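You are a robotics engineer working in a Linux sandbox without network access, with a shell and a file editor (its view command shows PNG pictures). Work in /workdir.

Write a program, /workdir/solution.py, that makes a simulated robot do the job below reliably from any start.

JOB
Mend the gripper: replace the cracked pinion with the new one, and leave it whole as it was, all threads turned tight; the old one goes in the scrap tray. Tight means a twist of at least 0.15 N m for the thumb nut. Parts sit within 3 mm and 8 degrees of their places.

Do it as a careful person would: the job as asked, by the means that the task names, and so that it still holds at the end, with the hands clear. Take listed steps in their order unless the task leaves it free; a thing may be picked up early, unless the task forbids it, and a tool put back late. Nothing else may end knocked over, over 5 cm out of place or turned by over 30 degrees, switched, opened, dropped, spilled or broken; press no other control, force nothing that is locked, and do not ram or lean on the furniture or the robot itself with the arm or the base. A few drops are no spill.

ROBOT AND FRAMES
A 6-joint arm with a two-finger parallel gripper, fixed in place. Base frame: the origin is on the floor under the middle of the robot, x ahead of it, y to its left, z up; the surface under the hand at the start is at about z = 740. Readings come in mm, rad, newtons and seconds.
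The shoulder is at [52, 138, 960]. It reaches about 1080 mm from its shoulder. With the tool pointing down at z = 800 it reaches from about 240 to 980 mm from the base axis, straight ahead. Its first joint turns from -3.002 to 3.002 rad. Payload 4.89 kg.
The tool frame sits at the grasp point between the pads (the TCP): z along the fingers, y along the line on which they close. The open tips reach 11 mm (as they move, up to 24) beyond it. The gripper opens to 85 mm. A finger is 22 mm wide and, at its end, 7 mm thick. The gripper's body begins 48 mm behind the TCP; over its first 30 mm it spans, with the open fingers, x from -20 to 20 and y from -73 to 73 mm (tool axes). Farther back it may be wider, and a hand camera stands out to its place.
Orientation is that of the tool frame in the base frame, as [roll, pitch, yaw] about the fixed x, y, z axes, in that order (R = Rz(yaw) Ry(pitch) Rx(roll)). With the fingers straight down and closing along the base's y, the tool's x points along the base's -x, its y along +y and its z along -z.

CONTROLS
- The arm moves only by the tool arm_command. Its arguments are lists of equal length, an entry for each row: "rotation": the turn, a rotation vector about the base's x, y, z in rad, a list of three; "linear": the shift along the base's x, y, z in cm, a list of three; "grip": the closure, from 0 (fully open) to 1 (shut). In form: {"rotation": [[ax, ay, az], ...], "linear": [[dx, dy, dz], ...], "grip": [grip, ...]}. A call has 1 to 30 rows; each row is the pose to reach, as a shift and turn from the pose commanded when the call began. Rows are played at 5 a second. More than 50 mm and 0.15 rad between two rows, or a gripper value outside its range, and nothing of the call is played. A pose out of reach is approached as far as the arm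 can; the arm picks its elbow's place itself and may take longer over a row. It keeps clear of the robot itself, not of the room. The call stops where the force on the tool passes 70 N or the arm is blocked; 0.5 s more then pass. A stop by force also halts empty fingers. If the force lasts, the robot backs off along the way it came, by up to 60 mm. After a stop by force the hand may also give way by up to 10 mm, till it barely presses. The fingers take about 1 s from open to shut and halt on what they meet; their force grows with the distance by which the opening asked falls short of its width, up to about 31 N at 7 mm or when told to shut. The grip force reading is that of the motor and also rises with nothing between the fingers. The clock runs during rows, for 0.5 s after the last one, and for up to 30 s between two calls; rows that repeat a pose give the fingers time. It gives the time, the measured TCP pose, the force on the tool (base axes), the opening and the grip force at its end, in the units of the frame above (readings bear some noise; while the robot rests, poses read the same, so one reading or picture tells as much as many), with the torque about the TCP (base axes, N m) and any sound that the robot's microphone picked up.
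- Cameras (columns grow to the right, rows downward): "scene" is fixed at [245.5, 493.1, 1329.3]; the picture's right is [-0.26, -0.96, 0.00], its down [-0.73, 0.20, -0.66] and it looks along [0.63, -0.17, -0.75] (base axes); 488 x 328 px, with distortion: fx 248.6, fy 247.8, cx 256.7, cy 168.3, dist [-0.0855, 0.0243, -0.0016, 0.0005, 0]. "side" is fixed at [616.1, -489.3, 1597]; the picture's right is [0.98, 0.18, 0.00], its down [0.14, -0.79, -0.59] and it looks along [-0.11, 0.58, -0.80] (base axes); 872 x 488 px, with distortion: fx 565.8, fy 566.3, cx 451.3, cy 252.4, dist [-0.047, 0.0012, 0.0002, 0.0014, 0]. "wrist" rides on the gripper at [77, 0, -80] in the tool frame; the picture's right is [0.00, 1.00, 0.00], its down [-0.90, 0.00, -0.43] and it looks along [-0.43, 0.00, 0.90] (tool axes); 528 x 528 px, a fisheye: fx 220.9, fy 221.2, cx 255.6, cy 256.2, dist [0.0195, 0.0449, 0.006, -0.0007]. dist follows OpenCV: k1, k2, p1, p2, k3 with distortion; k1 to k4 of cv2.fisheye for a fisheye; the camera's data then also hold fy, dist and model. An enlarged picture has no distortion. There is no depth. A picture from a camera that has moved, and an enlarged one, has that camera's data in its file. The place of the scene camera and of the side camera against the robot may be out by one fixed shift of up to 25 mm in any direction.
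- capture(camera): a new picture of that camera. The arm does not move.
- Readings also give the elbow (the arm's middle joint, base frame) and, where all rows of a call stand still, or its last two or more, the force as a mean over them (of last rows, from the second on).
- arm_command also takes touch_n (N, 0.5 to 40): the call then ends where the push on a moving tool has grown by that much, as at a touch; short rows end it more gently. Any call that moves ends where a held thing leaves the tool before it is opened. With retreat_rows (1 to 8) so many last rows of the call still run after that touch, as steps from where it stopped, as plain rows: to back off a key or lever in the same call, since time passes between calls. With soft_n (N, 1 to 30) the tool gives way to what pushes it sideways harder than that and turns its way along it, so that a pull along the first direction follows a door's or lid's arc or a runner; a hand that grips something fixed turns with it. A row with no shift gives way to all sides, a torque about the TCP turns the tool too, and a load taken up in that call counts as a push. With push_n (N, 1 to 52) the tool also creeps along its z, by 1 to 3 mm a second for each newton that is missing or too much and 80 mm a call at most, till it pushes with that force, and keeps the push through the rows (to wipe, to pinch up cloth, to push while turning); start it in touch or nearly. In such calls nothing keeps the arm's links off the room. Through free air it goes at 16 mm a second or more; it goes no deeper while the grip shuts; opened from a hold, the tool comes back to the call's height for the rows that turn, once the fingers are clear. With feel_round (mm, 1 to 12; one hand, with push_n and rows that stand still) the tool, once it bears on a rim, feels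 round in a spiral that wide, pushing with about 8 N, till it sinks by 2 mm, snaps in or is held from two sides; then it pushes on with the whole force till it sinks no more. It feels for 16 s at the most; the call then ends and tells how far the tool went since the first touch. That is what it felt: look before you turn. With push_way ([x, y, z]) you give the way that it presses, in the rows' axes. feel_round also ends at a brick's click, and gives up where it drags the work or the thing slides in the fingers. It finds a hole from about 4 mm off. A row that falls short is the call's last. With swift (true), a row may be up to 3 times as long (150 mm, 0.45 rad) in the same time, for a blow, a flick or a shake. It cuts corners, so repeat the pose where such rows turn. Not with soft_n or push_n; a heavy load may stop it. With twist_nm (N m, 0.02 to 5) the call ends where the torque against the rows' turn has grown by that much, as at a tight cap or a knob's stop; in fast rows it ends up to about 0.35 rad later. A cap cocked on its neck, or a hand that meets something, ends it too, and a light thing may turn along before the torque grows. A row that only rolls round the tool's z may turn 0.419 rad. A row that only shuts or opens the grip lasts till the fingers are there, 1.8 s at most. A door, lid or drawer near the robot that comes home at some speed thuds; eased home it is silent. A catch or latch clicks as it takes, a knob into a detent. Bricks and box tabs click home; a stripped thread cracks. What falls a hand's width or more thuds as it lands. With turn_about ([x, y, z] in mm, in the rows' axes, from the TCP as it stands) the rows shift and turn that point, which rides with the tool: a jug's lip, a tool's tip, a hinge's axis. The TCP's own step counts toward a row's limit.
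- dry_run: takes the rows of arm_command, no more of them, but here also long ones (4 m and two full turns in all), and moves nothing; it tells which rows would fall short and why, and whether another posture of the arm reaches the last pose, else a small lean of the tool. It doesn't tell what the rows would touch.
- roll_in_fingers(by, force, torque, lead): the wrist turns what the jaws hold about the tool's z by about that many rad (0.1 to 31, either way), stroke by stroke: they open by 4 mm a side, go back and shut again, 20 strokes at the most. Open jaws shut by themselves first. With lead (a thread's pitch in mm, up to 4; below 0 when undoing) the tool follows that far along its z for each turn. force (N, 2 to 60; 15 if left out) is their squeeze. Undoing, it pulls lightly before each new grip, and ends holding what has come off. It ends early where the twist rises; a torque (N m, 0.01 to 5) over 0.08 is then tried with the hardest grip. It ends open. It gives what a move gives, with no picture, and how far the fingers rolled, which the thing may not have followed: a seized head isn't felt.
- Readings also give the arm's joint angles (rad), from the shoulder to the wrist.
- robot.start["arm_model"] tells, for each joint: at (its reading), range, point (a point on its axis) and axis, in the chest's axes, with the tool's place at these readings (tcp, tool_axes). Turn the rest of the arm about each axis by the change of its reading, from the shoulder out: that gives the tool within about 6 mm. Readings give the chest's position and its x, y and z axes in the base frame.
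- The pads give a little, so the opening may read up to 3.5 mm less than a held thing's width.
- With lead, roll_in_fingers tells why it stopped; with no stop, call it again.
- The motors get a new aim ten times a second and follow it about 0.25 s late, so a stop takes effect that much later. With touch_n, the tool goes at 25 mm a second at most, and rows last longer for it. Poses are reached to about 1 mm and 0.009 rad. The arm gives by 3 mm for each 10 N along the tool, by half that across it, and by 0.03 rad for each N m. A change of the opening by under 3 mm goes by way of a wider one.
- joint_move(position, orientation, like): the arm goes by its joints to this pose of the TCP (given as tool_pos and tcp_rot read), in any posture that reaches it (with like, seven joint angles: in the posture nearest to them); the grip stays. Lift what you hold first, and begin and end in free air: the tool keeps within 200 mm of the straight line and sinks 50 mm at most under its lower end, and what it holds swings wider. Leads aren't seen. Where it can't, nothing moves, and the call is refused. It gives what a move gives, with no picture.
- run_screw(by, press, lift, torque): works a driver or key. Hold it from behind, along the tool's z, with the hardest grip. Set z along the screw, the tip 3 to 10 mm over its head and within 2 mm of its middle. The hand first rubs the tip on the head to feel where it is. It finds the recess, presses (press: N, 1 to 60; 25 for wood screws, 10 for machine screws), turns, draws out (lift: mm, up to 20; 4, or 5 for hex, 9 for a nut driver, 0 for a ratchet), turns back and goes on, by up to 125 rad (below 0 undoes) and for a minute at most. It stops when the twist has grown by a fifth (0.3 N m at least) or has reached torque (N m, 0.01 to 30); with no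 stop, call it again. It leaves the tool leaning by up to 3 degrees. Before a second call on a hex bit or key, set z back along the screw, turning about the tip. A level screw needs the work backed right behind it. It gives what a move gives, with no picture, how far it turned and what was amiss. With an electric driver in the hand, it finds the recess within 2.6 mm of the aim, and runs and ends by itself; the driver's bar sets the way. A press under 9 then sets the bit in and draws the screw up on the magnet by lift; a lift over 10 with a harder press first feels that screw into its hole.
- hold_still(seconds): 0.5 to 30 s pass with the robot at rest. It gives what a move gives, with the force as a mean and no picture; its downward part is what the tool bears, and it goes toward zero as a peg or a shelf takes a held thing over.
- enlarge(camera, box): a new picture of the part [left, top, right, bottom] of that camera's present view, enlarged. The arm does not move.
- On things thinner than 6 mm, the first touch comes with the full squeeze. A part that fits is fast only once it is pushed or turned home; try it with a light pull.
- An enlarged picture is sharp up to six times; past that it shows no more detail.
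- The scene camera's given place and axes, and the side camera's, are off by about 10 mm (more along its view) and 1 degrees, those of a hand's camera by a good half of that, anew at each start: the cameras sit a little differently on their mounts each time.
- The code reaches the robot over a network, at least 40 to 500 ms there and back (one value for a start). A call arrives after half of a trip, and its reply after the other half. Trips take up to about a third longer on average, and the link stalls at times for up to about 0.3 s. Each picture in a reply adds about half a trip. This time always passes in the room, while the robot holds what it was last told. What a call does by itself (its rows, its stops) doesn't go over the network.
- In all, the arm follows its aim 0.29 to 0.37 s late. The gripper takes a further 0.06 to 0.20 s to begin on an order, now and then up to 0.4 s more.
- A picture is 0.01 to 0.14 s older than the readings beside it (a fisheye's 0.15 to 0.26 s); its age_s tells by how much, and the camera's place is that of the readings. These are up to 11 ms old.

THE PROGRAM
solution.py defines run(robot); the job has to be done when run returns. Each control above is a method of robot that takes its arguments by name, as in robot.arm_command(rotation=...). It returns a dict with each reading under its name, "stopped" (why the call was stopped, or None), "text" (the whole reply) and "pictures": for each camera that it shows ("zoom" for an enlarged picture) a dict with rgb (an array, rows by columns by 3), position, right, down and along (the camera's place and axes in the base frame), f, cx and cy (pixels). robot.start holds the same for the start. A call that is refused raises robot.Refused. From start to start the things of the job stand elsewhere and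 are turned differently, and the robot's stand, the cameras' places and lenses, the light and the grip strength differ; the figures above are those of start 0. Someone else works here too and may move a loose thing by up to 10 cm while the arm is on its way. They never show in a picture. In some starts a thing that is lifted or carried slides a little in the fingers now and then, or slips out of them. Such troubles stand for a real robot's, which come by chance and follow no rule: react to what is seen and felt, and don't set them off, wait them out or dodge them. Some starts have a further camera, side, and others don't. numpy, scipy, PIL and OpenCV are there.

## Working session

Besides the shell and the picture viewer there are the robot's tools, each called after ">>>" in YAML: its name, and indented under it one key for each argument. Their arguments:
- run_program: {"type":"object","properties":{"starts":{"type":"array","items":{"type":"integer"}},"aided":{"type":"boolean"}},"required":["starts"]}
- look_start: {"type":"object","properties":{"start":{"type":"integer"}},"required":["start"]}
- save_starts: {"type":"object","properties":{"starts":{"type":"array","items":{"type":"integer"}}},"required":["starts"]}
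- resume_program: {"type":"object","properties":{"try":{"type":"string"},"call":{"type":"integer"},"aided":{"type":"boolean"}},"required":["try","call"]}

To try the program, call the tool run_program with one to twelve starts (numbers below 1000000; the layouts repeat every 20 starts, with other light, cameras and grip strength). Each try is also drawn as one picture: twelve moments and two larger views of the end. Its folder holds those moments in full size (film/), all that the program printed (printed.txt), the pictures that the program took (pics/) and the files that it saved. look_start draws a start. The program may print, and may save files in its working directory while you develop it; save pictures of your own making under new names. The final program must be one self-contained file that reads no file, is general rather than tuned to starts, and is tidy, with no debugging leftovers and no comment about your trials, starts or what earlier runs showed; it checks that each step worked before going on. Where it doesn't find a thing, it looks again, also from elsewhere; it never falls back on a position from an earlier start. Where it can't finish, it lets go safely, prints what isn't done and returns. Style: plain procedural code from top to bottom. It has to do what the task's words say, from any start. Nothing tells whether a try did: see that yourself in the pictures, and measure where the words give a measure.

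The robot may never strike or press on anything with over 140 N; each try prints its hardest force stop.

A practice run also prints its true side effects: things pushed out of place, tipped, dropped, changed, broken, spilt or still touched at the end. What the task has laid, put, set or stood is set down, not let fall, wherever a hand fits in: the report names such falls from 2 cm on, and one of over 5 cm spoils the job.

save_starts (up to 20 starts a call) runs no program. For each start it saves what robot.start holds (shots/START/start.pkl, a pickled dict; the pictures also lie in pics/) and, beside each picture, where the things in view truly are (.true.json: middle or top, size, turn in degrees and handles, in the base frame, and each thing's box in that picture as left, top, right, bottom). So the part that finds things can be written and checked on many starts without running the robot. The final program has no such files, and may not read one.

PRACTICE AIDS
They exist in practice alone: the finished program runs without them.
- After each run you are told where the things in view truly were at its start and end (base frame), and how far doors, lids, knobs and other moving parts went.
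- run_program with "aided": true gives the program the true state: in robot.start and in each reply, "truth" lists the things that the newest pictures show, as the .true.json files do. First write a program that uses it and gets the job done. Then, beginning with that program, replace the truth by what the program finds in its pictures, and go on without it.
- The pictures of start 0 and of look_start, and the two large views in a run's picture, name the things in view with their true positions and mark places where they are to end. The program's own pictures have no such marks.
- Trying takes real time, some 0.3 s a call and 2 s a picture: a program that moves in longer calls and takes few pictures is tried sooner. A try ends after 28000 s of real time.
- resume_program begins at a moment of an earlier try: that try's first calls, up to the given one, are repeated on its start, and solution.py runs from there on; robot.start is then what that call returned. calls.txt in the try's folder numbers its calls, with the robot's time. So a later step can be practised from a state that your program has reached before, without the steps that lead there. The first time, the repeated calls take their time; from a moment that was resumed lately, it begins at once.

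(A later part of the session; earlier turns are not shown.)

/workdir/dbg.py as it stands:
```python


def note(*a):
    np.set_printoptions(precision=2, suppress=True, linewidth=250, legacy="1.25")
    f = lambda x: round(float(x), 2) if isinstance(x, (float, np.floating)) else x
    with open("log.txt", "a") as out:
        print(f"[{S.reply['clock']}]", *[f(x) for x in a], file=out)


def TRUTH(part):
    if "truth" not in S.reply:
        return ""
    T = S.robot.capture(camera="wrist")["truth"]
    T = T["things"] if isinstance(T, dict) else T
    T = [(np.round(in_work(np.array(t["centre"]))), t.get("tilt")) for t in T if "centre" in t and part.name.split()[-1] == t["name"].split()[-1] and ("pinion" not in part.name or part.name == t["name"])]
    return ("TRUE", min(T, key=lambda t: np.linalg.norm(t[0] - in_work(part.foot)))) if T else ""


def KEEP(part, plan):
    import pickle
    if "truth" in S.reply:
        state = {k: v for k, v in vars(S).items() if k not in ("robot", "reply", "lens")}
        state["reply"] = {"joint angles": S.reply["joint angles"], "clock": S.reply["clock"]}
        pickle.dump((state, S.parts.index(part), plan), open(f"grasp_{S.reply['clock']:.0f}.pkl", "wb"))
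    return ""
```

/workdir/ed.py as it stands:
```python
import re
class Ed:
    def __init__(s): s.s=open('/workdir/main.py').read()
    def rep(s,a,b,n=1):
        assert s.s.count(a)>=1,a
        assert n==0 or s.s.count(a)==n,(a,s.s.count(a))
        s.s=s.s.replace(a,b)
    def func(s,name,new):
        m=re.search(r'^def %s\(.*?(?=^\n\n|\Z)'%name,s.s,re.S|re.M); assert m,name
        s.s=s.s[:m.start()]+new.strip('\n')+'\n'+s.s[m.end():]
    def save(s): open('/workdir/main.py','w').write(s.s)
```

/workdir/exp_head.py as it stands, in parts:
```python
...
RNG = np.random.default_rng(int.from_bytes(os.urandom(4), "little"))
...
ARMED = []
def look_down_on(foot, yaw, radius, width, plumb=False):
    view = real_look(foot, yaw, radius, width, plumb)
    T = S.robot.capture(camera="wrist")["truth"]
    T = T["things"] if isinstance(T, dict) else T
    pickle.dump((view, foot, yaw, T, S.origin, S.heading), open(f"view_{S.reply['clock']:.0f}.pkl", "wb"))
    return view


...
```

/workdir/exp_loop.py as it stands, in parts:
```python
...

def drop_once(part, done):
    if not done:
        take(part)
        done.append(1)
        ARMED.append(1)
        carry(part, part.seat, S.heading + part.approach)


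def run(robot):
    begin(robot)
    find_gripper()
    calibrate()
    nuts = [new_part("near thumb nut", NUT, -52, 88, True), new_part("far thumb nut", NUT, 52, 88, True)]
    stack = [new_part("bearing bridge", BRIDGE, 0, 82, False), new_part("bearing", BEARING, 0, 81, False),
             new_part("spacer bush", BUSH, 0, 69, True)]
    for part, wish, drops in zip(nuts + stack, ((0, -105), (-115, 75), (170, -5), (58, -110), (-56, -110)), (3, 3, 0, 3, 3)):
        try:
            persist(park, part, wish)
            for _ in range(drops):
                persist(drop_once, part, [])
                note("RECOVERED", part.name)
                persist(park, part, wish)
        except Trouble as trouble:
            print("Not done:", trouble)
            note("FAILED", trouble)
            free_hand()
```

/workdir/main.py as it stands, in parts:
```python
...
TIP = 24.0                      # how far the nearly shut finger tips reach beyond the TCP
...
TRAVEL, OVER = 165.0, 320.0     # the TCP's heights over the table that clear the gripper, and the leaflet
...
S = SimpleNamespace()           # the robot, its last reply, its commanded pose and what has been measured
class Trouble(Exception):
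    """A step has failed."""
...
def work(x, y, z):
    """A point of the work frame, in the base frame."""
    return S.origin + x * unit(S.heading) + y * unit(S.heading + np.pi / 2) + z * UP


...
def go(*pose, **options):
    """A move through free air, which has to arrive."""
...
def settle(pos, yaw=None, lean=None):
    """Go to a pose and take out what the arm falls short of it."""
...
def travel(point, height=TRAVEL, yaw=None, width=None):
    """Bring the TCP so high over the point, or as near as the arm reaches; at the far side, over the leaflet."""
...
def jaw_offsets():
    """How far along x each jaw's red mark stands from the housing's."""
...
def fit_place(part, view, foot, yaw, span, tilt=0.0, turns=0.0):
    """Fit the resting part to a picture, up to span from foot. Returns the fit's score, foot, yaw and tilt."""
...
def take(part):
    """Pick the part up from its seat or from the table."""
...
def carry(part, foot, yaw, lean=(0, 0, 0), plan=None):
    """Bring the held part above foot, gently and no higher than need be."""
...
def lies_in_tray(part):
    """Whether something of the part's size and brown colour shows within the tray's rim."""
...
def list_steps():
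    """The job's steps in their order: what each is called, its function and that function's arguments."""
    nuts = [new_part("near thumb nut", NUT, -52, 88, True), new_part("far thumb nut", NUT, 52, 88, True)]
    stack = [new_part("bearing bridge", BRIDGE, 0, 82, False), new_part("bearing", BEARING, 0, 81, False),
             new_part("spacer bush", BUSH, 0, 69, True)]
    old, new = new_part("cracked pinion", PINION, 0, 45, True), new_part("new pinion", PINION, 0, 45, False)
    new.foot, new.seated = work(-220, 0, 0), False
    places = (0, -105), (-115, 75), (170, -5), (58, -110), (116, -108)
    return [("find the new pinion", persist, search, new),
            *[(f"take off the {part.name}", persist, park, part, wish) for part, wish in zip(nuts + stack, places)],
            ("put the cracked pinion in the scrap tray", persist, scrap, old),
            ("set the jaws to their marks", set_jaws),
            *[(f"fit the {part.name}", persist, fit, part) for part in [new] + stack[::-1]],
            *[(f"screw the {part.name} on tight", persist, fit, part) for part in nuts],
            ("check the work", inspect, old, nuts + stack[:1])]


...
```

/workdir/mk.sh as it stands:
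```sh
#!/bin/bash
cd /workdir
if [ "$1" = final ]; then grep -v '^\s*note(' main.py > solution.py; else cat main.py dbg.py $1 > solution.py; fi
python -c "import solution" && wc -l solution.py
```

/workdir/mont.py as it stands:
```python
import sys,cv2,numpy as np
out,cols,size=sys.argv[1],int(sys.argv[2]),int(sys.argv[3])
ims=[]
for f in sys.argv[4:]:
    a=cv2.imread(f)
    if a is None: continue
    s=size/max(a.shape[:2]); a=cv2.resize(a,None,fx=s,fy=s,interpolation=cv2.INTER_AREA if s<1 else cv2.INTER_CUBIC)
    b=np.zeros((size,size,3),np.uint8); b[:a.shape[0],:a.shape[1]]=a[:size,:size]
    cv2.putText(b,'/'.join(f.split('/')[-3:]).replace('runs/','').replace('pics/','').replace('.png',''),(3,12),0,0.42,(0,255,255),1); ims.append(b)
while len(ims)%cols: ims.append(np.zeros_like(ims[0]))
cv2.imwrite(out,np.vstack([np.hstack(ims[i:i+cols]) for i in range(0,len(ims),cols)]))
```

>>> run_program:
  starts: [20,21,22,23,24,25,26,27,28,29,30,31]

```text
start 20: the program ran to its end; ended at 913 s after 553 calls; force stops 0; side effects: none; picture: runs/022_start20/film.png
truly, at the start (base frame, mm): gripper jaw middle [552.0, 156.0, 815.0], turned -45.0 degrees; gripper jaw middle [594.0, 141.0, 815.0], turned 135.0 degrees; new pinion middle [323.0, 320.0, 752.0], turned -69.0 degrees; bearing bridge middle [573.0, 148.0, 832.0], turned -45.0 degrees; thumb nut middle [536.0, 112.0, 835.0], turned -45.0 degrees; thumb nut middle [610.0, 185.0, 835.0], turned -45.0 degrees; cracked pinion middle [573.0, 148.0, 797.0], turned -45.0 degrees; scrap top [820.0, -99.0, 744.0], turned -48.0 degrees
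truly, at the end (base frame, mm): gripper jaw middle [552.0, 156.0, 815.0], turned -45.0 degrees; gripper jaw middle [594.0, 141.0, 815.0], turned 135.0 degrees; new pinion middle [573.0, 149.0, 797.0], turned -45.0 degrees; bearing bridge middle [573.0, 149.0, 832.0], turned -45.0 degrees; thumb nut middle [536.0, 112.0, 835.0], turned -159.0 degrees; thumb nut middle [610.0, 185.0, 835.0], turned -158.0 degrees; cracked pinion middle [821.0, -99.0, 756.0], turned 0.0 degrees; scrap top [820.0, -99.0, 744.0], turned -48.0 degrees; leaflet middle [798.0, 355.0, 873.0], turned -63.0 degrees; scrap tray middle [820.0, -99.0, 755.0], turned -48.0 degrees
Stopped, as the bearing bridge is not seen on its seat. Not done: check the work.

start 21: the program ran to its end; ended at 927 s after 532 calls; force stops 0; side effects: none; picture: runs/022_start21/film.png
truly, at the start (base frame, mm): gripper jaw middle [517.0, 262.0, 815.0], turned -45.0 degrees; gripper jaw middle [558.0, 247.0, 815.0], turned 135.0 degrees; new pinion middle [484.0, 447.0, 752.0], turned -109.0 degrees; bearing bridge middle [537.0, 254.0, 832.0], turned -45.0 degrees; thumb nut middle [501.0, 218.0, 835.0], turned -45.0 degrees; thumb nut middle [574.0, 291.0, 835.0], turned -45.0 degrees; cracked pinion middle [537.0, 254.0, 797.0], turned -45.0 degrees; scrap top [785.0, 7.0, 744.0], turned -48.0 degrees
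truly, at the end (base frame, mm): gripper jaw middle [517.0, 262.0, 815.0], turned -45.0 degrees; gripper jaw middle [558.0, 247.0, 815.0], turned 135.0 degrees; new pinion middle [537.0, 254.0, 797.0], turned -136.0 degrees; bearing bridge middle [537.0, 254.0, 832.0], turned -45.0 degrees; thumb nut middle [501.0, 218.0, 835.0], turned -161.0 degrees; thumb nut middle [574.0, 291.0, 835.0], turned -161.0 degrees; cracked pinion middle [785.0, 7.0, 756.0], turned 0.0 degrees; scrap top [785.0, 7.0, 744.0], turned -48.0 degrees; leaflet middle [755.0, 418.0, 873.0], turned -40.0 degrees; scrap tray middle [785.0, 7.0, 755.0], turned -48.0 degrees
Stopped, as the bearing bridge is not seen on its seat. Not done: check the work.

start 22: the program ran to its end; ended at 898 s after 544 calls; force stops 0; side effects: none; picture: runs/022_start22/film.png
truly, at the start (base frame, mm): gripper jaw middle [623.0, 156.0, 815.0], turned -45.0 degrees; gripper jaw middle [664.0, 141.0, 815.0], turned 135.0 degrees; new pinion middle [416.0, 362.0, 752.0], turned -157.0 degrees; bearing bridge middle [643.0, 148.0, 832.0], turned -45.0 degrees; thumb nut middle [607.0, 112.0, 835.0], turned -45.0 degrees; thumb nut middle [680.0, 185.0, 835.0], turned -45.0 degrees; cracked pinion middle [643.0, 148.0, 797.0], turned -45.0 degrees; scrap top [891.0, -99.0, 744.0], turned -48.0 degrees
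truly, at the end (base frame, mm): gripper jaw middle [623.0, 156.0, 815.0], turned -45.0 degrees; gripper jaw middle [664.0, 141.0, 815.0], turned 135.0 degrees; new pinion middle [644.0, 148.0, 797.0], turned -134.0 degrees; bearing bridge middle [643.0, 148.0, 832.0], turned -45.0 degrees; thumb nut middle [607.0, 112.0, 835.0], turned -157.0 degrees; thumb nut middle [680.0, 185.0, 835.0], turned -156.0 degrees; cracked pinion middle [891.0, -99.0, 756.0], turned 0.0 degrees; scrap top [891.0, -99.0, 744.0], turned -48.0 degrees; scrap tray middle [891.0, -99.0, 755.0], turned -48.0 degrees; leaflet middle [958.0, 350.0, 873.0], turned -41.0 degrees
Trying again, as the bearing bridge is not between the fingers.
Stopped, as the bearing bridge is not seen on its seat. Not done: check the work.

start 23: the program ran to its end; ended at 843 s after 547 calls; force stops 0; side effects: none; picture: runs/022_start23/film.png
truly, at the start (base frame, mm): gripper jaw middle [658.0, 120.0, 815.0], turned -45.0 degrees; gripper jaw middle [700.0, 106.0, 815.0], turned 135.0 degrees; new pinion middle [386.0, 324.0, 752.0], turned 114.0 degrees; bearing bridge middle [679.0, 113.0, 832.0], turned -45.0 degrees; thumb nut middle [642.0, 76.0, 835.0], turned -45.0 degrees; thumb nut middle [716.0, 150.0, 835.0], turned -45.0 degrees; cracked pinion middle [679.0, 113.0, 797.0], turned -45.0 degrees; scrap top [926.0, -135.0, 744.0], turned -48.0 degrees
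truly, at the end (base frame, mm): gripper jaw middle [658.0, 120.0, 815.0], turned -45.0 degrees; gripper jaw middle [700.0, 106.0, 815.0], turned 135.0 degrees; new pinion middle [679.0, 113.0, 797.0], turned 135.0 degrees; bearing bridge middle [679.0, 113.0, 832.0], turned -45.0 degrees; thumb nut middle [642.0, 76.0, 835.0], turned -160.0 degrees; thumb nut middle [716.0, 150.0, 835.0], turned -161.0 degrees; cracked pinion middle [926.0, -134.0, 756.0], turned 0.0 degrees; scrap top [926.0, -135.0, 744.0], turned -48.0 degrees; scrap tray middle [926.0, -135.0, 755.0], turned -48.0 degrees; leaflet middle [1029.0, 292.0, 873.0], turned -43.0 degrees
Stopped, as the bearing bridge is not seen on its seat. Not done: check the work.

start 24: the program ran to its end; ended at 881 s after 551 calls; force stops 0; side effects: none; picture: runs/022_start24/film.png
truly, at the start (base frame, mm): gripper jaw middle [729.0, 191.0, 815.0], turned -45.0 degrees; gripper jaw middle [770.0, 177.0, 815.0], turned 135.0 degrees; new pinion middle [706.0, 378.0, 752.0], turned -166.0 degrees; bearing bridge middle [750.0, 184.0, 832.0], turned -45.0 degrees; thumb nut middle [713.0, 147.0, 835.0], turned -45.0 degrees; thumb nut middle [786.0, 221.0, 835.0], turned -45.0 degrees; cracked pinion middle [750.0, 184.0, 797.0], turned -45.0 degrees; scrap top [997.0, -64.0, 744.0], turned -48.0 degrees
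truly, at the end (base frame, mm): gripper jaw middle [729.0, 191.0, 815.0], turned -45.0 degrees; gripper jaw middle [770.0, 177.0, 815.0], turned 135.0 degrees; new pinion middle [749.0, 184.0, 797.0], turned -135.0 degrees; bearing bridge middle [749.0, 184.0, 832.0], turned -45.0 degrees; thumb nut middle [713.0, 147.0, 835.0], turned -160.0 degrees; thumb nut middle [786.0, 221.0, 835.0], turned -160.0 degrees; cracked pinion middle [973.0, -56.0, 756.0], turned -3.0 degrees; scrap top [997.0, -64.0, 744.0], turned -48.0 degrees; scrap tray middle [997.0, -64.0, 755.0], turned -48.0 degrees
Trying again, as the near thumb nut slipped out of the fingers.
Done: the new pinion is in, both nuts are tight and the cracked pinion lies in the tray.

start 25: the program ran to its end; ended at 1009 s after 570 calls; force stops 0; side effects: none; picture: runs/022_start25/film.png
truly, at the start (base frame, mm): gripper jaw middle [587.0, 120.0, 815.0], turned -45.0 degrees; gripper jaw middle [629.0, 106.0, 815.0], turned 135.0 degrees; new pinion middle [483.0, 241.0, 752.0], turned -6.0 degrees; bearing bridge middle [608.0, 113.0, 832.0], turned -45.0 degrees; thumb nut middle [571.0, 76.0, 835.0], turned -45.0 degrees; thumb nut middle [645.0, 150.0, 835.0], turned -45.0 degrees; cracked pinion middle [608.0, 113.0, 797.0], turned -45.0 degrees; scrap top [856.0, -135.0, 744.0], turned -48.0 degrees
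truly, at the end (base frame, mm): gripper jaw middle [587.0, 120.0, 815.0], turned -45.0 degrees; gripper jaw middle [629.0, 106.0, 815.0], turned 135.0 degrees; new pinion middle [608.0, 113.0, 797.0], turned -45.0 degrees; bearing bridge middle [608.0, 114.0, 832.0], turned -45.0 degrees; thumb nut middle [571.0, 76.0, 835.0], turned -160.0 degrees; thumb nut middle [645.0, 150.0, 835.0], turned -156.0 degrees; cracked pinion middle [857.0, -134.0, 756.0], turned 0.0 degrees; scrap top [856.0, -135.0, 744.0], turned -48.0 degrees; scrap tray middle [856.0, -135.0, 755.0], turned -48.0 degrees; leaflet middle [910.0, 303.0, 873.0], turned -60.0 degrees
Trying again, as the spacer bush is not between the fingers.
Stopped, as the bearing bridge is not seen on its seat. Not done: check the work.

start 26: the program ran to its end; ended at 1025 s after 554 calls; force stops 0; side effects: none; picture: runs/022_start26/film.png
truly, at the start (base frame, mm): gripper jaw middle [658.0, 120.0, 815.0], turned -45.0 degrees; gripper jaw middle [700.0, 106.0, 815.0], turned 135.0 degrees; new pinion middle [572.0, 357.0, 752.0], turned 92.0 degrees; bearing bridge middle [679.0, 113.0, 832.0], turned -45.0 degrees; thumb nut middle [642.0, 76.0, 835.0], turned -45.0 degrees; thumb nut middle [716.0, 150.0, 835.0], turned -45.0 degrees; cracked pinion middle [679.0, 113.0, 797.0], turned -45.0 degrees; scrap top [926.0, -134.0, 744.0], turned -48.0 degrees
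truly, at the end (base frame, mm): gripper jaw middle [658.0, 120.0, 815.0], turned -45.0 degrees; gripper jaw middle [700.0, 106.0, 815.0], turned 135.0 degrees; new pinion middle [679.0, 113.0, 797.0], turned 135.0 degrees; bearing bridge middle [679.0, 114.0, 832.0], turned -45.0 degrees; thumb nut middle [642.0, 76.0, 835.0], turned -160.0 degrees; thumb nut middle [716.0, 150.0, 835.0], turned -161.0 degrees; cracked pinion middle [927.0, -135.0, 756.0], turned 0.0 degrees; scrap top [926.0, -134.0, 744.0], turned -48.0 degrees; scrap tray middle [926.0, -134.0, 755.0], turned -48.0 degrees; leaflet middle [933.0, 212.0, 873.0], turned -63.0 degrees
Done: the new pinion is in, both nuts are tight and the cracked pinion lies in the tray.

start 27: the program ran to its end; ended at 881 s after 576 calls; force stops 0; side effects: none; picture: runs/022_start27/film.png
truly, at the start (base frame, mm): gripper jaw middle [481.0, 226.0, 815.0], turned -45.0 degrees; gripper jaw middle [523.0, 212.0, 815.0], turned 135.0 degrees; new pinion middle [359.0, 393.0, 752.0], turned 44.0 degrees; bearing bridge middle [502.0, 219.0, 832.0], turned -45.0 degrees; thumb nut middle [465.0, 182.0, 835.0], turned -45.0 degrees; thumb nut middle [539.0, 256.0, 835.0], turned -45.0 degrees; cracked pinion middle [502.0, 219.0, 797.0], turned -45.0 degrees; scrap top [750.0, -28.0, 744.0], turned -48.0 degrees; leaflet middle [663.0, 427.0, 873.0], turned -40.0 degrees
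truly, at the end (base frame, mm): gripper jaw middle [481.0, 226.0, 815.0], turned -45.0 degrees; gripper jaw middle [523.0, 212.0, 815.0], turned 135.0 degrees; new pinion middle [502.0, 219.0, 797.0], turned 45.0 degrees; bearing bridge middle [502.0, 220.0, 832.0], turned -45.0 degrees; thumb nut middle [465.0, 182.0, 835.0], turned -156.0 degrees; thumb nut middle [539.0, 256.0, 835.0], turned -156.0 degrees; cracked pinion middle [751.0, -29.0, 756.0], turned 0.0 degrees; scrap top [750.0, -28.0, 744.0], turned -48.0 degrees; scrap tray middle [750.0, -28.0, 755.0], turned -48.0 degrees
Done: the new pinion is in, both nuts are tight and the cracked pinion lies in the tray.

start 28: the program ran to its end; ended at 881 s after 550 calls; force stops 0; side effects: none; picture: runs/022_start28/film.png
truly, at the start (base frame, mm): gripper jaw middle [658.0, 191.0, 815.0], turned -45.0 degrees; gripper jaw middle [700.0, 177.0, 815.0], turned 135.0 degrees; new pinion middle [587.0, 328.0, 752.0], turned 129.0 degrees; bearing bridge middle [679.0, 184.0, 832.0], turned -45.0 degrees; thumb nut middle [642.0, 147.0, 835.0], turned -45.0 degrees; thumb nut middle [716.0, 221.0, 835.0], turned -45.0 degrees; cracked pinion middle [679.0, 184.0, 797.0], turned -45.0 degrees; scrap top [926.0, -64.0, 744.0], turned -48.0 degrees
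truly, at the end (base frame, mm): gripper jaw middle [658.0, 191.0, 815.0], turned -45.0 degrees; gripper jaw middle [700.0, 177.0, 815.0], turned 135.0 degrees; new pinion middle [679.0, 184.0, 797.0], turned 136.0 degrees; bearing bridge middle [679.0, 183.0, 832.0], turned -45.0 degrees; thumb nut middle [642.0, 147.0, 835.0], turned -161.0 degrees; thumb nut middle [716.0, 221.0, 835.0], turned -163.0 degrees; cracked pinion middle [927.0, -64.0, 756.0], turned 0.0 degrees; scrap top [926.0, -64.0, 744.0], turned -48.0 degrees; scrap tray middle [926.0, -64.0, 755.0], turned -48.0 degrees
Done: the new pinion is in, both nuts are tight and the cracked pinion lies in the tray.

start 29: the program ran to its end; ended at 1104 s after 558 calls; force stops 0; side effects: none; picture: runs/022_start29/film.png
truly, at the start (base frame, mm): gripper jaw middle [517.0, 120.0, 815.0], turned -45.0 degrees; gripper jaw middle [558.0, 106.0, 815.0], turned 135.0 degrees; new pinion middle [294.0, 365.0, 752.0], turned 48.0 degrees; bearing bridge middle [537.0, 113.0, 832.0], turned -45.0 degrees; thumb nut middle [501.0, 76.0, 835.0], turned -45.0 degrees; thumb nut middle [574.0, 150.0, 835.0], turned -45.0 degrees; cracked pinion middle [537.0, 113.0, 797.0], turned -45.0 degrees; scrap top [785.0, -134.0, 744.0], turned -48.0 degrees; scrap tray middle [785.0, -134.0, 755.0], turned -48.0 degrees; leaflet middle [748.0, 247.0, 873.0], turned -59.0 degrees
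truly, at the end (base frame, mm): gripper jaw middle [517.0, 120.0, 815.0], turned -45.0 degrees; gripper jaw middle [558.0, 106.0, 815.0], turned 135.0 degrees; new pinion middle [537.0, 113.0, 797.0], turned 45.0 degrees; bearing bridge middle [538.0, 113.0, 832.0], turned -45.0 degrees; thumb nut middle [501.0, 76.0, 835.0], turned -161.0 degrees; thumb nut middle [574.0, 150.0, 835.0], turned -160.0 degrees; cracked pinion middle [788.0, -134.0, 756.0], turned 0.0 degrees; scrap top [785.0, -134.0, 744.0], turned -48.0 degrees; leaflet middle [748.0, 247.0, 873.0], turned -59.0 degrees; scrap tray middle [785.0, -134.0, 755.0], turned -48.0 degrees
Stopped, as the bearing bridge is not seen on its seat. Not done: check the work.

start 30: the program ran to its end; ended at 923 s after 556 calls; force stops 0; side effects: none; picture: runs/022_start30/film.png
truly, at the start (base frame, mm): gripper jaw middle [623.0, 156.0, 815.0], turned -45.0 degrees; gripper jaw middle [664.0, 141.0, 815.0], turned 135.0 degrees; new pinion middle [451.0, 224.0, 752.0], turned 21.0 degrees; bearing bridge middle [643.0, 148.0, 832.0], turned -45.0 degrees; thumb nut middle [607.0, 112.0, 835.0], turned -45.0 degrees; thumb nut middle [680.0, 185.0, 835.0], turned -45.0 degrees; cracked pinion middle [643.0, 148.0, 797.0], turned -45.0 degrees; scrap top [891.0, -99.0, 744.0], turned -48.0 degrees
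truly, at the end (base frame, mm): gripper jaw middle [623.0, 156.0, 815.0], turned -45.0 degrees; gripper jaw middle [664.0, 141.0, 815.0], turned 135.0 degrees; new pinion middle [643.0, 148.0, 797.0], turned 45.0 degrees; bearing bridge middle [643.0, 148.0, 832.0], turned -45.0 degrees; thumb nut middle [607.0, 112.0, 835.0], turned -160.0 degrees; thumb nut middle [680.0, 185.0, 835.0], turned -159.0 degrees; cracked pinion middle [890.0, -100.0, 756.0], turned 0.0 degrees; scrap top [891.0, -99.0, 744.0], turned -48.0 degrees; leaflet middle [918.0, 268.0, 873.0], turned -53.0 degrees; scrap tray middle [891.0, -99.0, 755.0], turned -48.0 degrees
Trying again, as the far thumb nut is not between the fingers.
Stopped, as the bearing bridge is not seen on its seat. Not done: check the work.

start 31: the program ran to its end; ended at 921 s after 543 calls; force stops 0; side effects: none; picture: runs/022_start31/film.png
truly, at the start (base frame, mm): gripper jaw middle [587.0, 262.0, 815.0], turned -45.0 degrees; gripper jaw middle [629.0, 247.0, 815.0], turned 135.0 degrees; new pinion middle [393.0, 393.0, 752.0], turned -33.0 degrees; bearing bridge middle [608.0, 254.0, 832.0], turned -45.0 degrees; thumb nut middle [571.0, 218.0, 835.0], turned -45.0 degrees; thumb nut middle [645.0, 291.0, 835.0], turned -45.0 degrees; cracked pinion middle [608.0, 254.0, 797.0], turned -45.0 degrees; scrap top [856.0, 7.0, 744.0], turned -48.0 degrees
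truly, at the end (base frame, mm): gripper jaw middle [587.0, 262.0, 815.0], turned -45.0 degrees; gripper jaw middle [629.0, 247.0, 815.0], turned 135.0 degrees; new pinion middle [608.0, 255.0, 797.0], turned -45.0 degrees; bearing bridge middle [608.0, 255.0, 832.0], turned -45.0 degrees; thumb nut middle [571.0, 218.0, 835.0], turned -155.0 degrees; thumb nut middle [645.0, 291.0, 835.0], turned -156.0 degrees; cracked pinion middle [856.0, 7.0, 756.0], turned 0.0 degrees; scrap top [856.0, 7.0, 744.0], turned -48.0 degrees; scrap tray middle [856.0, 7.0, 755.0], turned -48.0 degrees; leaflet middle [860.0, 371.0, 873.0], turned -30.0 degrees
Done: the new pinion is in, both nuts are tight and the cracked pinion lies in the tray.
```

```bash
cd /workdir; cp main.py main_022.py; for k in 20 21 22 23 24 25 26 27 28 29 30 31; do echo "$k: $(grep -A9 marks runs/022_start$k/log.txt | tail -6 | grep 'fit\|in tray' | sed -E 's/.*yaw 90 //; s/^\[[0-9.]+\]//' | tr '\n' ';') | $(grep marks runs/022_start$k/log.txt | cut -d' ' -f3- | sed -E 's/(\.[0-9])[0-9]*/\1/g' | tr '\n' ' ') $(grep -c '^.*roll' runs/022_start$k/log.txt)"; done; python mont.py /tmp/m.png 3 500 $(for k in 20 23 24; do ls runs/022_start$k/pics/*zoom.png | sort -t/ -k4 -n | tail -2 | (if [ $k = 24 ]; then head -1; else tail -1; fi); done)
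```

```text
20: 0.75 [1.46 1.52];0.72 [1.55 1.58];0.3 [-0.02  0.  ]; | [[0.0], [0.3], [0.0], [0.2]] [[0.2], [0.4], [0.2], [0.3]]  2
21: 0.68 [0.71 1.54];0.78 [1.4  1.45];0.74 [1.48 1.51];0.27 [-0.08 -0.06]; | [[-0.0], [-0.0], [-0.0], [-0.0]] [[-0.0], [-0.0], [-0.0], [-0.1]]  3
22: 0.78 [1.43 1.49];0.75 [1.51 1.54];0.27 [-0.04 -0.02]; | [[-0.1], [-0.0], [-0.1], [-0.0]] [[0.1], [0.2], [0.1], [0.1]]  2
23: 0.75 [1.39 1.44];0.71 [1.47 1.5 ];0.29 [-0.08 -0.07]; | [[-0.0], [-0.0], [-0.0], [-0.0]] [[0.0], [0.1], [0.0], [0.0]]  3
24: 0.77 [1.26 1.3 ];0.73 [1.32 1.35];0.51 [-0.27 -0.25]; in tray 0.75; | [[0.0], [0.2], [0.0], [0.2]] [[0.0], [0.2], [0.0], [0.1]]  2
25: 0.78 [1.35 1.41];0.7 [1.47 1.5 ];0.29 [-0.11 -0.09]; | [[-0.1], [-0.0], [-0.2], [-0.1]] [[-0.1], [-0.0], [-0.1], [-0.1]]  2
26: 0.76 [1.51 1.54];0.71 [1.57 1.61];0.53 [-0.05 -0.03]; in tray 0.7; | [[-0.0], [-0.1], [-0.0], [-0.1]] [[-0.0], [-0.0], [-0.0], [-0.0]]  2
27: 0.76 [1.35 1.39];0.72 [1.4  1.44];0.49 [-0.2  -0.18]; in tray 0.66; | [[-0.0], [-0.0], [-0.0], [-0.1]] [[0.2], [0.0], [0.2], [-0.0]]  2
28: 0.78 [1.21 1.27];0.76 [1.32 1.34];0.33 [-0.23 -0.21]; in tray 0.68; | [[-0.1], [0.0], [-0.1], [-0.0]] [[-0.1], [-0.2], [-0.1], [-0.3]]  3
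29: 0.65 [0.86 1.52];0.74 [1.35 1.41];0.7 [1.46 1.49];0.28 [-0.1  -0.09]; | [[-0.0], [0.0], [-0.1], [-0.0]] [[0.0], [0.1], [0.0], [0.0]]  2
30: 0.67 [0.74 1.57];0.75 [1.47 1.5 ];0.74 [1.51 1.55];0.29 [-0.07 -0.05]; | [[0.1], [0.1], [0.0], [0.1]] [[0.1], [0.2], [0.1], [0.2]]  2
31: 0.76 [1.46 1.49];0.74 [1.52 1.55];0.5 [-0.09 -0.07]; in tray 0.66; | [[0.2], [0.1], [0.1], [0.1]] [[0.1], [0.0], [0.1], [0.0]]  2
```

View /tmp/m.png

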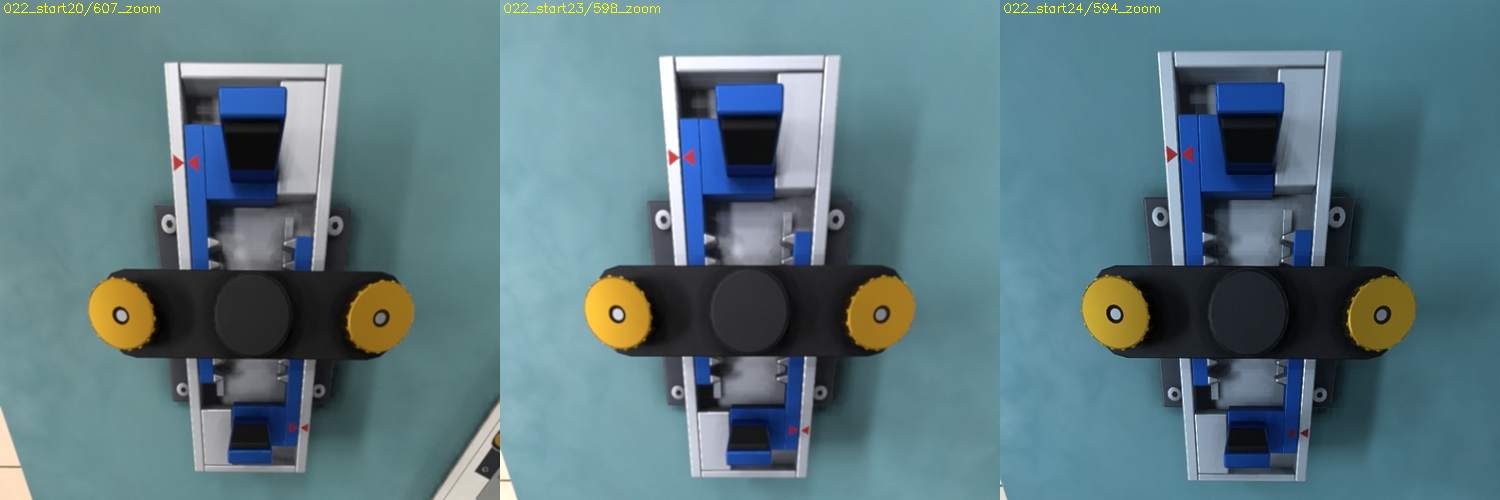

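```bash
cd /workdir && python - <<'E'
from ed import *
e=Ed()
e.func('inspect','''
def inspect(old, nuts):
    """Look the work over: the jaws at their marks, the nuts down on the bridge and the old pinion in the tray."""
    if np.abs(jaw_offsets()).max() > 2.5:
        raise Trouble("the jaws do not stand at their marks")
    view = look_down_on(work(0, 0, 88), S.heading, 85, 85, plumb=True)
    for nut in nuts:
        if fit_place(nut, view, nut.seat, nut.yaw, 1.5)[0] < 0.4:
            raise Trouble(f"the {nut.name} is not seen on its seat")
    if not lies_in_tray(old):
        raise Trouble(f"the {old.name} is not seen in the tray")
''')
e.rep('inspect, old, nuts + stack[:1])','inspect, old, nuts)')
e.save()
head=open('exp_head.py').read()
open('exp_loop.py','w').write(head+'''
def drop_once(part, done):
    if not done:
        take(part)
        done.append(1)
        ARMED.append(1)
        carry(part, part.seat, S.heading + part.approach)


def upset_jaws():
    for x in (-57, 57):
        d = RNG.uniform(-7, 7)
        travel(work(x, 0, 0), TRAVEL, S.heading + np.pi * (x > 0), width=44)
        settle(work(x, 0, 96 + TIP))
        go(width=18, rest=2)
        settle(work(x + d, 0, 96 + TIP))
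        note("UPSET", x, d, S.reply["grip_width"], S.reply["force"])
        go(width=44, rest=2)


real_steps = list_steps


def list_steps():
    steps = []
    for step in real_steps():
        if step[1] is set_jaws:
            steps.append(("upset", upset_jaws))
        steps.append(step)
        if len(step) > 2 and step[2] is park and "bridge" not in step[0]:
            steps += [s for _ in range(2) for s in (("drop", persist, drop_once, step[3], []), step)]
    return steps
''')
E
./mk.sh exp_loop.py
```

```text
1307 solution.py
```

>>> run_program:
  starts: [12,13,14,15,16,17,18,19]
  aided: true

```text
start 12: the program ran to its end; ended at 329 s after 187 calls; force stops 0; side effects: none; picture: runs/023_start12/film.png
truly, at the start (base frame, mm): gripper jaw middle [552.0, 226.0, 815.0], turned -45.0 degrees; gripper jaw middle [594.0, 212.0, 815.0], turned 135.0 degrees; new pinion middle [405.0, 274.0, 752.0], turned 146.0 degrees; bearing bridge middle [573.0, 219.0, 832.0], turned -45.0 degrees; thumb nut middle [536.0, 182.0, 835.0], turned -45.0 degrees; thumb nut middle [610.0, 256.0, 835.0], turned -45.0 degrees; cracked pinion middle [573.0, 219.0, 797.0], turned -45.0 degrees; scrap top [820.0, -28.0, 744.0], turned -48.0 degrees
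truly, at the end (base frame, mm): gripper jaw middle [552.0, 226.0, 815.0], turned -45.0 degrees; gripper jaw middle [594.0, 212.0, 815.0], turned 135.0 degrees; new pinion middle [405.0, 274.0, 752.0], turned 146.0 degrees; bearing bridge middle [573.0, 219.0, 832.0], turned -45.0 degrees; thumb nut middle [218.0, 67.0, 53.0], turned -79.0 degrees; thumb nut middle [610.0, 256.0, 835.0], turned -45.0 degrees; cracked pinion middle [573.0, 219.0, 797.0], turned -45.0 degrees; scrap top [820.0, -28.0, 744.0], turned -48.0 degrees; scrap tray middle [820.0, -28.0, 755.0], turned -48.0 degrees; leaflet middle [882.0, 383.0, 873.0], turned -32.0 degrees
Trying again, as the near thumb nut was let fall.
Trying again, as the near thumb nut was let fall.
Stopped, as the near thumb nut was not found. Not done: drop; take off the near thumb nut; take off the far thumb nut; drop; take off the far thumb nut; drop; take off the far thumb nut; take off the bearing bridge; take off the bearing; drop; take off the bearing; drop; take off the bearing; take off the spacer bush; drop; take off the spacer bush; drop; take off the spacer bush; put the cracked pinion in the scrap tray; upset; set the jaws to their marks; fit the new pinion; fit the spacer bush; fit the bearing; fit the bearing bridge; screw the near thumb nut on tight; screw the far thumb nut on tight; check the work.

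start 13: the program ran to its end; ended at 1208 s after 595 calls; force stops 0; side effects: none; picture: runs/023_start13/film.png
truly, at the start (base frame, mm): gripper jaw middle [552.0, 227.0, 815.0], turned -45.0 degrees; gripper jaw middle [594.0, 212.0, 815.0], turned 135.0 degrees; new pinion middle [477.0, 334.0, 752.0], turned -176.0 degrees; bearing bridge middle [573.0, 219.0, 832.0], turned -45.0 degrees; thumb nut middle [536.0, 182.0, 835.0], turned -45.0 degrees; thumb nut middle [610.0, 256.0, 835.0], turned -45.0 degrees; cracked pinion middle [573.0, 219.0, 797.0], turned -45.0 degrees; scrap top [820.0, -28.0, 744.0], turned -48.0 degrees
truly, at the end (base frame, mm): gripper jaw middle [552.0, 227.0, 815.0], turned -45.0 degrees; gripper jaw middle [594.0, 212.0, 815.0], turned 135.0 degrees; new pinion middle [477.0, 334.0, 752.0], turned -176.0 degrees; spacer bush middle [573.0, 219.0, 815.0], turned -45.0 degrees; shaft bearing middle [562.0, 183.0, 799.0], turned -24.0 degrees; bearing bridge middle [692.0, 97.0, 750.0], turned -45.0 degrees; thumb nut middle [481.0, 134.0, 747.0], turned -166.0 degrees; thumb nut middle [345.0, 379.0, 747.0], turned 93.0 degrees; cracked pinion middle [573.0, 219.0, 797.0], turned -45.0 degrees; scrap top [820.0, -28.0, 744.0], turned -48.0 degrees; leaflet middle [726.0, 438.0, 873.0], turned -30.0 degrees
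Trying again, as the near thumb nut was let fall.
Trying again, as the near thumb nut was let fall.
Trying again, as the far thumb nut was let fall.
Trying again, as the far thumb nut was let fall.
Trying again, as the far thumb nut slipped out of the fingers.
Trying again, as the bearing was let fall.
Stopped, as the hand cannot get at the bearing. Not done: drop; take off the bearing; drop; take off the bearing; take off the spacer bush; drop; take off the spacer bush; drop; take off the spacer bush; put the cracked pinion in the scrap tray; upset; set the jaws to their marks; fit the new pinion; fit the spacer bush; fit the bearing; fit the bearing bridge; screw the near thumb nut on tight; screw the far thumb nut on tight; check the work.

start 14: the program ran to its end; ended at 1583 s after 1050 calls; force stops 0; side effects: none; picture: runs/023_start14/film.png
truly, at the start (base frame, mm): gripper jaw middle [481.0, 156.0, 815.0], turned -45.0 degrees; gripper jaw middle [523.0, 141.0, 815.0], turned 135.0 degrees; new pinion middle [308.0, 147.0, 752.0], turned -93.0 degrees; bearing bridge middle [502.0, 148.0, 832.0], turned -45.0 degrees; thumb nut middle [465.0, 112.0, 835.0], turned -45.0 degrees; thumb nut middle [539.0, 185.0, 835.0], turned -45.0 degrees; cracked pinion middle [502.0, 148.0, 797.0], turned -45.0 degrees; scrap top [750.0, -99.0, 744.0], turned -48.0 degrees
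truly, at the end (base frame, mm): gripper jaw middle [482.0, 155.0, 815.0], turned -45.0 degrees; gripper jaw middle [523.0, 141.0, 815.0], turned 135.0 degrees; new pinion middle [502.0, 148.0, 797.0], turned -135.0 degrees; bearing bridge middle [502.0, 148.0, 832.0], turned -45.0 degrees; thumb nut middle [465.0, 112.0, 835.0], turned -159.0 degrees; thumb nut middle [539.0, 185.0, 835.0], turned -53.0 degrees; cracked pinion middle [750.0, -100.0, 756.0], turned 0.0 degrees; scrap top [750.0, -99.0, 744.0], turned -48.0 degrees; scrap tray middle [750.0, -99.0, 755.0], turned -48.0 degrees
Trying again, as the near thumb nut was let fall.
Trying again, as the near thumb nut was let fall.
Trying again, as the far thumb nut was let fall.
Trying again, as the far thumb nut was let fall.
Trying again, as the bearing was let fall.
Trying again, as the bearing was let fall.
Trying again, as the bearing is not between the fingers.
Trying again, as the spacer bush was let fall.
Trying again, as the spacer bush was let fall.
Done: the new pinion is in, both nuts are tight and the cracked pinion lies in the tray.

start 15: the program ran to its end; ended at 342 s after 192 calls; force stops 0; side effects: gr nut0 on the floor; picture: runs/023_start15/film.png
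truly, at the start (base frame, mm): gripper jaw middle [623.0, 227.0, 815.0], turned -45.0 degrees; gripper jaw middle [664.0, 212.0, 815.0], turned 135.0 degrees; new pinion middle [541.0, 382.0, 752.0], turned -56.0 degrees; bearing bridge middle [643.0, 219.0, 832.0], turned -45.0 degrees; thumb nut middle [607.0, 182.0, 835.0], turned -45.0 degrees; thumb nut middle [680.0, 256.0, 835.0], turned -45.0 degrees; cracked pinion middle [643.0, 219.0, 797.0], turned -45.0 degrees; scrap top [891.0, -28.0, 744.0], turned -48.0 degrees
truly, at the end (base frame, mm): gripper jaw middle [623.0, 227.0, 815.0], turned -45.0 degrees; gripper jaw middle [664.0, 212.0, 815.0], turned 135.0 degrees; new pinion middle [541.0, 382.0, 752.0], turned -56.0 degrees; bearing bridge middle [643.0, 219.0, 832.0], turned -45.0 degrees; thumb nut middle [734.0, 318.0, 7.0], turned 52.0 degrees; thumb nut middle [680.0, 256.0, 835.0], turned -45.0 degrees; cracked pinion middle [643.0, 219.0, 797.0], turned -45.0 degrees; scrap top [891.0, -28.0, 744.0], turned -48.0 degrees; scrap tray middle [891.0, -28.0, 755.0], turned -48.0 degrees
Trying again, as the near thumb nut was let fall.
Trying again, as the near thumb nut was let fall.
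Stopped, as the near thumb nut was not found. Not done: drop; take off the near thumb nut; take off the far thumb nut; drop; take off the far thumb nut; drop; take off the far thumb nut; take off the bearing bridge; take off the bearing; drop; take off the bearing; drop; take off the bearing; take off the spacer bush; drop; take off the spacer bush; drop; take off the spacer bush; put the cracked pinion in the scrap tray; upset; set the jaws to their marks; fit the new pinion; fit the spacer bush; fit the bearing; fit the bearing bridge; screw the near thumb nut on tight; screw the far thumb nut on tight; check the work.

start 16: the program ran to its end; ended at 1884 s after 1077 calls; force stops 0; side effects: none; picture: runs/023_start16/film.png
truly, at the start (base frame, mm): gripper jaw middle [587.0, 120.0, 815.0], turned -45.0 degrees; gripper jaw middle [629.0, 106.0, 815.0], turned 135.0 degrees; new pinion middle [636.0, 286.0, 752.0], turned 67.0 degrees; bearing bridge middle [608.0, 113.0, 832.0], turned -45.0 degrees; thumb nut middle [571.0, 76.0, 835.0], turned -45.0 degrees; thumb nut middle [645.0, 150.0, 835.0], turned -45.0 degrees; cracked pinion middle [608.0, 113.0, 797.0], turned -45.0 degrees; scrap top [856.0, -135.0, 744.0], turned -48.0 degrees; leaflet middle [923.0, 241.0, 873.0], turned -53.0 degrees
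truly, at the end (base frame, mm): gripper jaw middle [587.0, 120.0, 815.0], turned -45.0 degrees; gripper jaw middle [629.0, 106.0, 815.0], turned 135.0 degrees; new pinion middle [608.0, 113.0, 797.0], turned 44.0 degrees; bearing bridge middle [609.0, 113.0, 832.0], turned -45.0 degrees; thumb nut middle [571.0, 76.0, 835.0], turned -159.0 degrees; thumb nut middle [645.0, 150.0, 835.0], turned -142.0 degrees; cracked pinion middle [857.0, -134.0, 756.0], turned 0.0 degrees; scrap top [856.0, -135.0, 744.0], turned -48.0 degrees; scrap tray middle [856.0, -135.0, 755.0], turned -48.0 degrees; leaflet middle [923.0, 241.0, 873.0], turned -53.0 degrees
Trying again, as the near thumb nut was let fall.
Trying again, as the near thumb nut was let fall.
Trying again, as the far thumb nut was let fall.
Trying again, as the far thumb nut was let fall.
Trying again, as the bearing was let fall.
Trying again, as the bearing is not between the fingers.
Trying again, as the bearing is not between the fingers.
Trying again, as the bearing is not between the fingers.
Trying again, as the bearing was let fall.
Trying again, as the spacer bush was let fall.
Trying again, as the spacer bush was let fall.
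Done: the new pinion is in, both nuts are tight and the cracked pinion lies in the tray.

start 17: the program ran to its end; ended at 1001 s after 588 calls; force stops 0; side effects: none; picture: runs/023_start17/film.png
truly, at the start (base frame, mm): gripper jaw middle [587.0, 262.0, 815.0], turned -45.0 degrees; gripper jaw middle [629.0, 247.0, 815.0], turned 135.0 degrees; new pinion middle [545.0, 105.0, 752.0], turned -82.0 degrees; bearing bridge middle [608.0, 254.0, 832.0], turned -45.0 degrees; thumb nut middle [571.0, 218.0, 835.0], turned -45.0 degrees; thumb nut middle [645.0, 291.0, 835.0], turned -45.0 degrees; cracked pinion middle [608.0, 254.0, 797.0], turned -45.0 degrees; scrap top [856.0, 7.0, 744.0], turned -48.0 degrees
truly, at the end (base frame, mm): gripper jaw middle [587.0, 262.0, 815.0], turned -45.0 degrees; gripper jaw middle [629.0, 247.0, 815.0], turned 135.0 degrees; new pinion middle [545.0, 105.0, 752.0], turned -82.0 degrees; spacer bush middle [608.0, 255.0, 815.0], turned -45.0 degrees; bearing bridge middle [728.0, 129.0, 750.0], turned -45.0 degrees; thumb nut middle [349.0, 382.0, 747.0], turned 118.0 degrees; thumb nut middle [402.0, 370.0, 747.0], turned 107.0 degrees; cracked pinion middle [608.0, 254.0, 797.0], turned -45.0 degrees; scrap top [856.0, 7.0, 744.0], turned -48.0 degrees; leaflet middle [756.0, 539.0, 873.0], turned -63.0 degrees
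Trying again, as the near thumb nut was let fall.
Trying again, as the near thumb nut was let fall.
Trying again, as the far thumb nut was let fall.
Trying again, as the far thumb nut was let fall.
Trying again, as the far thumb nut slipped out of the fingers.
Trying again, as the bearing was let fall.
Stopped, as the hand cannot get at the bearing. Not done: drop; take off the bearing; drop; take off the bearing; take off the spacer bush; drop; take off the spacer bush; drop; take off the spacer bush; put the cracked pinion in the scrap tray; upset; set the jaws to their marks; fit the new pinion; fit the spacer bush; fit the bearing; fit the bearing bridge; screw the near thumb nut on tight; screw the far thumb nut on tight; check the work.

start 18: the program ran to its end; ended at 1340 s after 841 calls; force stops 0; side effects: none; picture: runs/023_start18/film.png
truly, at the start (base frame, mm): gripper jaw middle [623.0, 297.0, 815.0], turned -45.0 degrees; gripper jaw middle [664.0, 282.0, 815.0], turned 135.0 degrees; new pinion middle [556.0, 401.0, 752.0], turned 85.0 degrees; bearing bridge middle [644.0, 290.0, 832.0], turned -45.0 degrees; thumb nut middle [607.0, 253.0, 835.0], turned -45.0 degrees; thumb nut middle [680.0, 327.0, 835.0], turned -45.0 degrees; cracked pinion middle [644.0, 290.0, 797.0], turned -45.0 degrees; scrap top [891.0, 42.0, 744.0], turned -48.0 degrees
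truly, at the end (base frame, mm): gripper jaw middle [623.0, 297.0, 815.0], turned -45.0 degrees; gripper jaw middle [664.0, 282.0, 815.0], turned 135.0 degrees; new pinion middle [556.0, 401.0, 752.0], turned 85.0 degrees; spacer bush middle [677.0, 267.0, 788.0], turned -160.0 degrees; shaft bearing middle [601.0, 200.0, 744.0], turned -13.0 degrees; bearing bridge middle [762.0, 164.0, 750.0], turned -45.0 degrees; thumb nut middle [425.0, 448.0, 747.0], turned 152.0 degrees; thumb nut middle [459.0, 404.0, 747.0], turned 8.0 degrees; cracked pinion middle [644.0, 290.0, 797.0], turned -45.0 degrees; scrap top [891.0, 42.0, 744.0], turned -48.0 degrees; leaflet middle [797.0, 492.0, 873.0], turned -47.0 degrees; scrap tray middle [891.0, 42.0, 755.0], turned -48.0 degrees
Trying again, as the near thumb nut was let fall.
Trying again, as the near thumb nut was let fall.
Trying again, as the far thumb nut slipped out of the fingers.
Trying again, as the far thumb nut slipped out of the fingers.
Trying again, as the far thumb nut was let fall.
Trying again, as the far thumb nut was let fall.
Trying again, as the bearing was let fall.
Trying again, as the bearing was let fall.
Trying again, as the spacer bush was let fall.
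Trying again, as the spacer bush is not between the fingers.
Trying again, as the spacer bush is not between the fingers.
Trying again, as the spacer bush is not between the fingers.
Trying again, as the spacer bush is not between the fingers.
Stopped, as the spacer bush is not between the fingers. Not done: drop; take off the spacer bush; drop; take off the spacer bush; put the cracked pinion in the scrap tray; upset; set the jaws to their marks; fit the new pinion; fit the spacer bush; fit the bearing; fit the bearing bridge; screw the near thumb nut on tight; screw the far thumb nut on tight; check the work.

start 19: the program ran to its end; ended at 1016 s after 577 calls; force stops 0; side effects: none; picture: runs/023_start19/film.png
truly, at the start (base frame, mm): gripper jaw middle [517.0, 262.0, 815.0], turned -45.0 degrees; gripper jaw middle [558.0, 247.0, 815.0], turned 135.0 degrees; new pinion middle [407.0, 345.0, 752.0], turned -39.0 degrees; bearing bridge middle [537.0, 254.0, 832.0], turned -45.0 degrees; thumb nut middle [501.0, 218.0, 835.0], turned -45.0 degrees; thumb nut middle [574.0, 291.0, 835.0], turned -45.0 degrees; cracked pinion middle [537.0, 254.0, 797.0], turned -45.0 degrees; scrap top [785.0, 7.0, 744.0], turned -48.0 degrees; leaflet middle [823.0, 345.0, 873.0], turned -34.0 degrees; scrap tray middle [785.0, 7.0, 755.0], turned -48.0 degrees
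truly, at the end (base frame, mm): gripper jaw middle [517.0, 262.0, 815.0], turned -45.0 degrees; gripper jaw middle [558.0, 247.0, 815.0], turned 135.0 degrees; new pinion middle [407.0, 345.0, 752.0], turned -39.0 degrees; spacer bush middle [537.0, 255.0, 815.0], turned -45.0 degrees; shaft bearing middle [528.0, 222.0, 799.0], turned -52.0 degrees; bearing bridge middle [651.0, 131.0, 750.0], turned -45.0 degrees; thumb nut middle [315.0, 414.0, 747.0], turned 57.0 degrees; thumb nut middle [276.0, 369.0, 747.0], turned 101.0 degrees; cracked pinion middle [537.0, 254.0, 797.0], turned -45.0 degrees; scrap top [785.0, 7.0, 744.0], turned -48.0 degrees; leaflet middle [834.0, 348.0, 873.0], turned -36.0 degrees
Trying again, as the near thumb nut was let fall.
Trying again, as the near thumb nut slipped out of the fingers.
Trying again, as the near thumb nut was let fall.
Trying again, as the far thumb nut was let fall.
Trying again, as the far thumb nut is not between the fingers.
Trying again, as the far thumb nut was let fall.
Trying again, as the bearing was let fall.
Trying again, as the bearing was let fall.
Stopped, as the hand cannot get at the bearing. Not done: drop; take off the bearing; take off the spacer bush; drop; take off the spacer bush; drop; take off the spacer bush; put the cracked pinion in the scrap tray; upset; set the jaws to their marks; fit the new pinion; fit the spacer bush; fit the bearing; fit the bearing bridge; screw the near thumb nut on tight; screw the far thumb nut on tight; check the work.
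```

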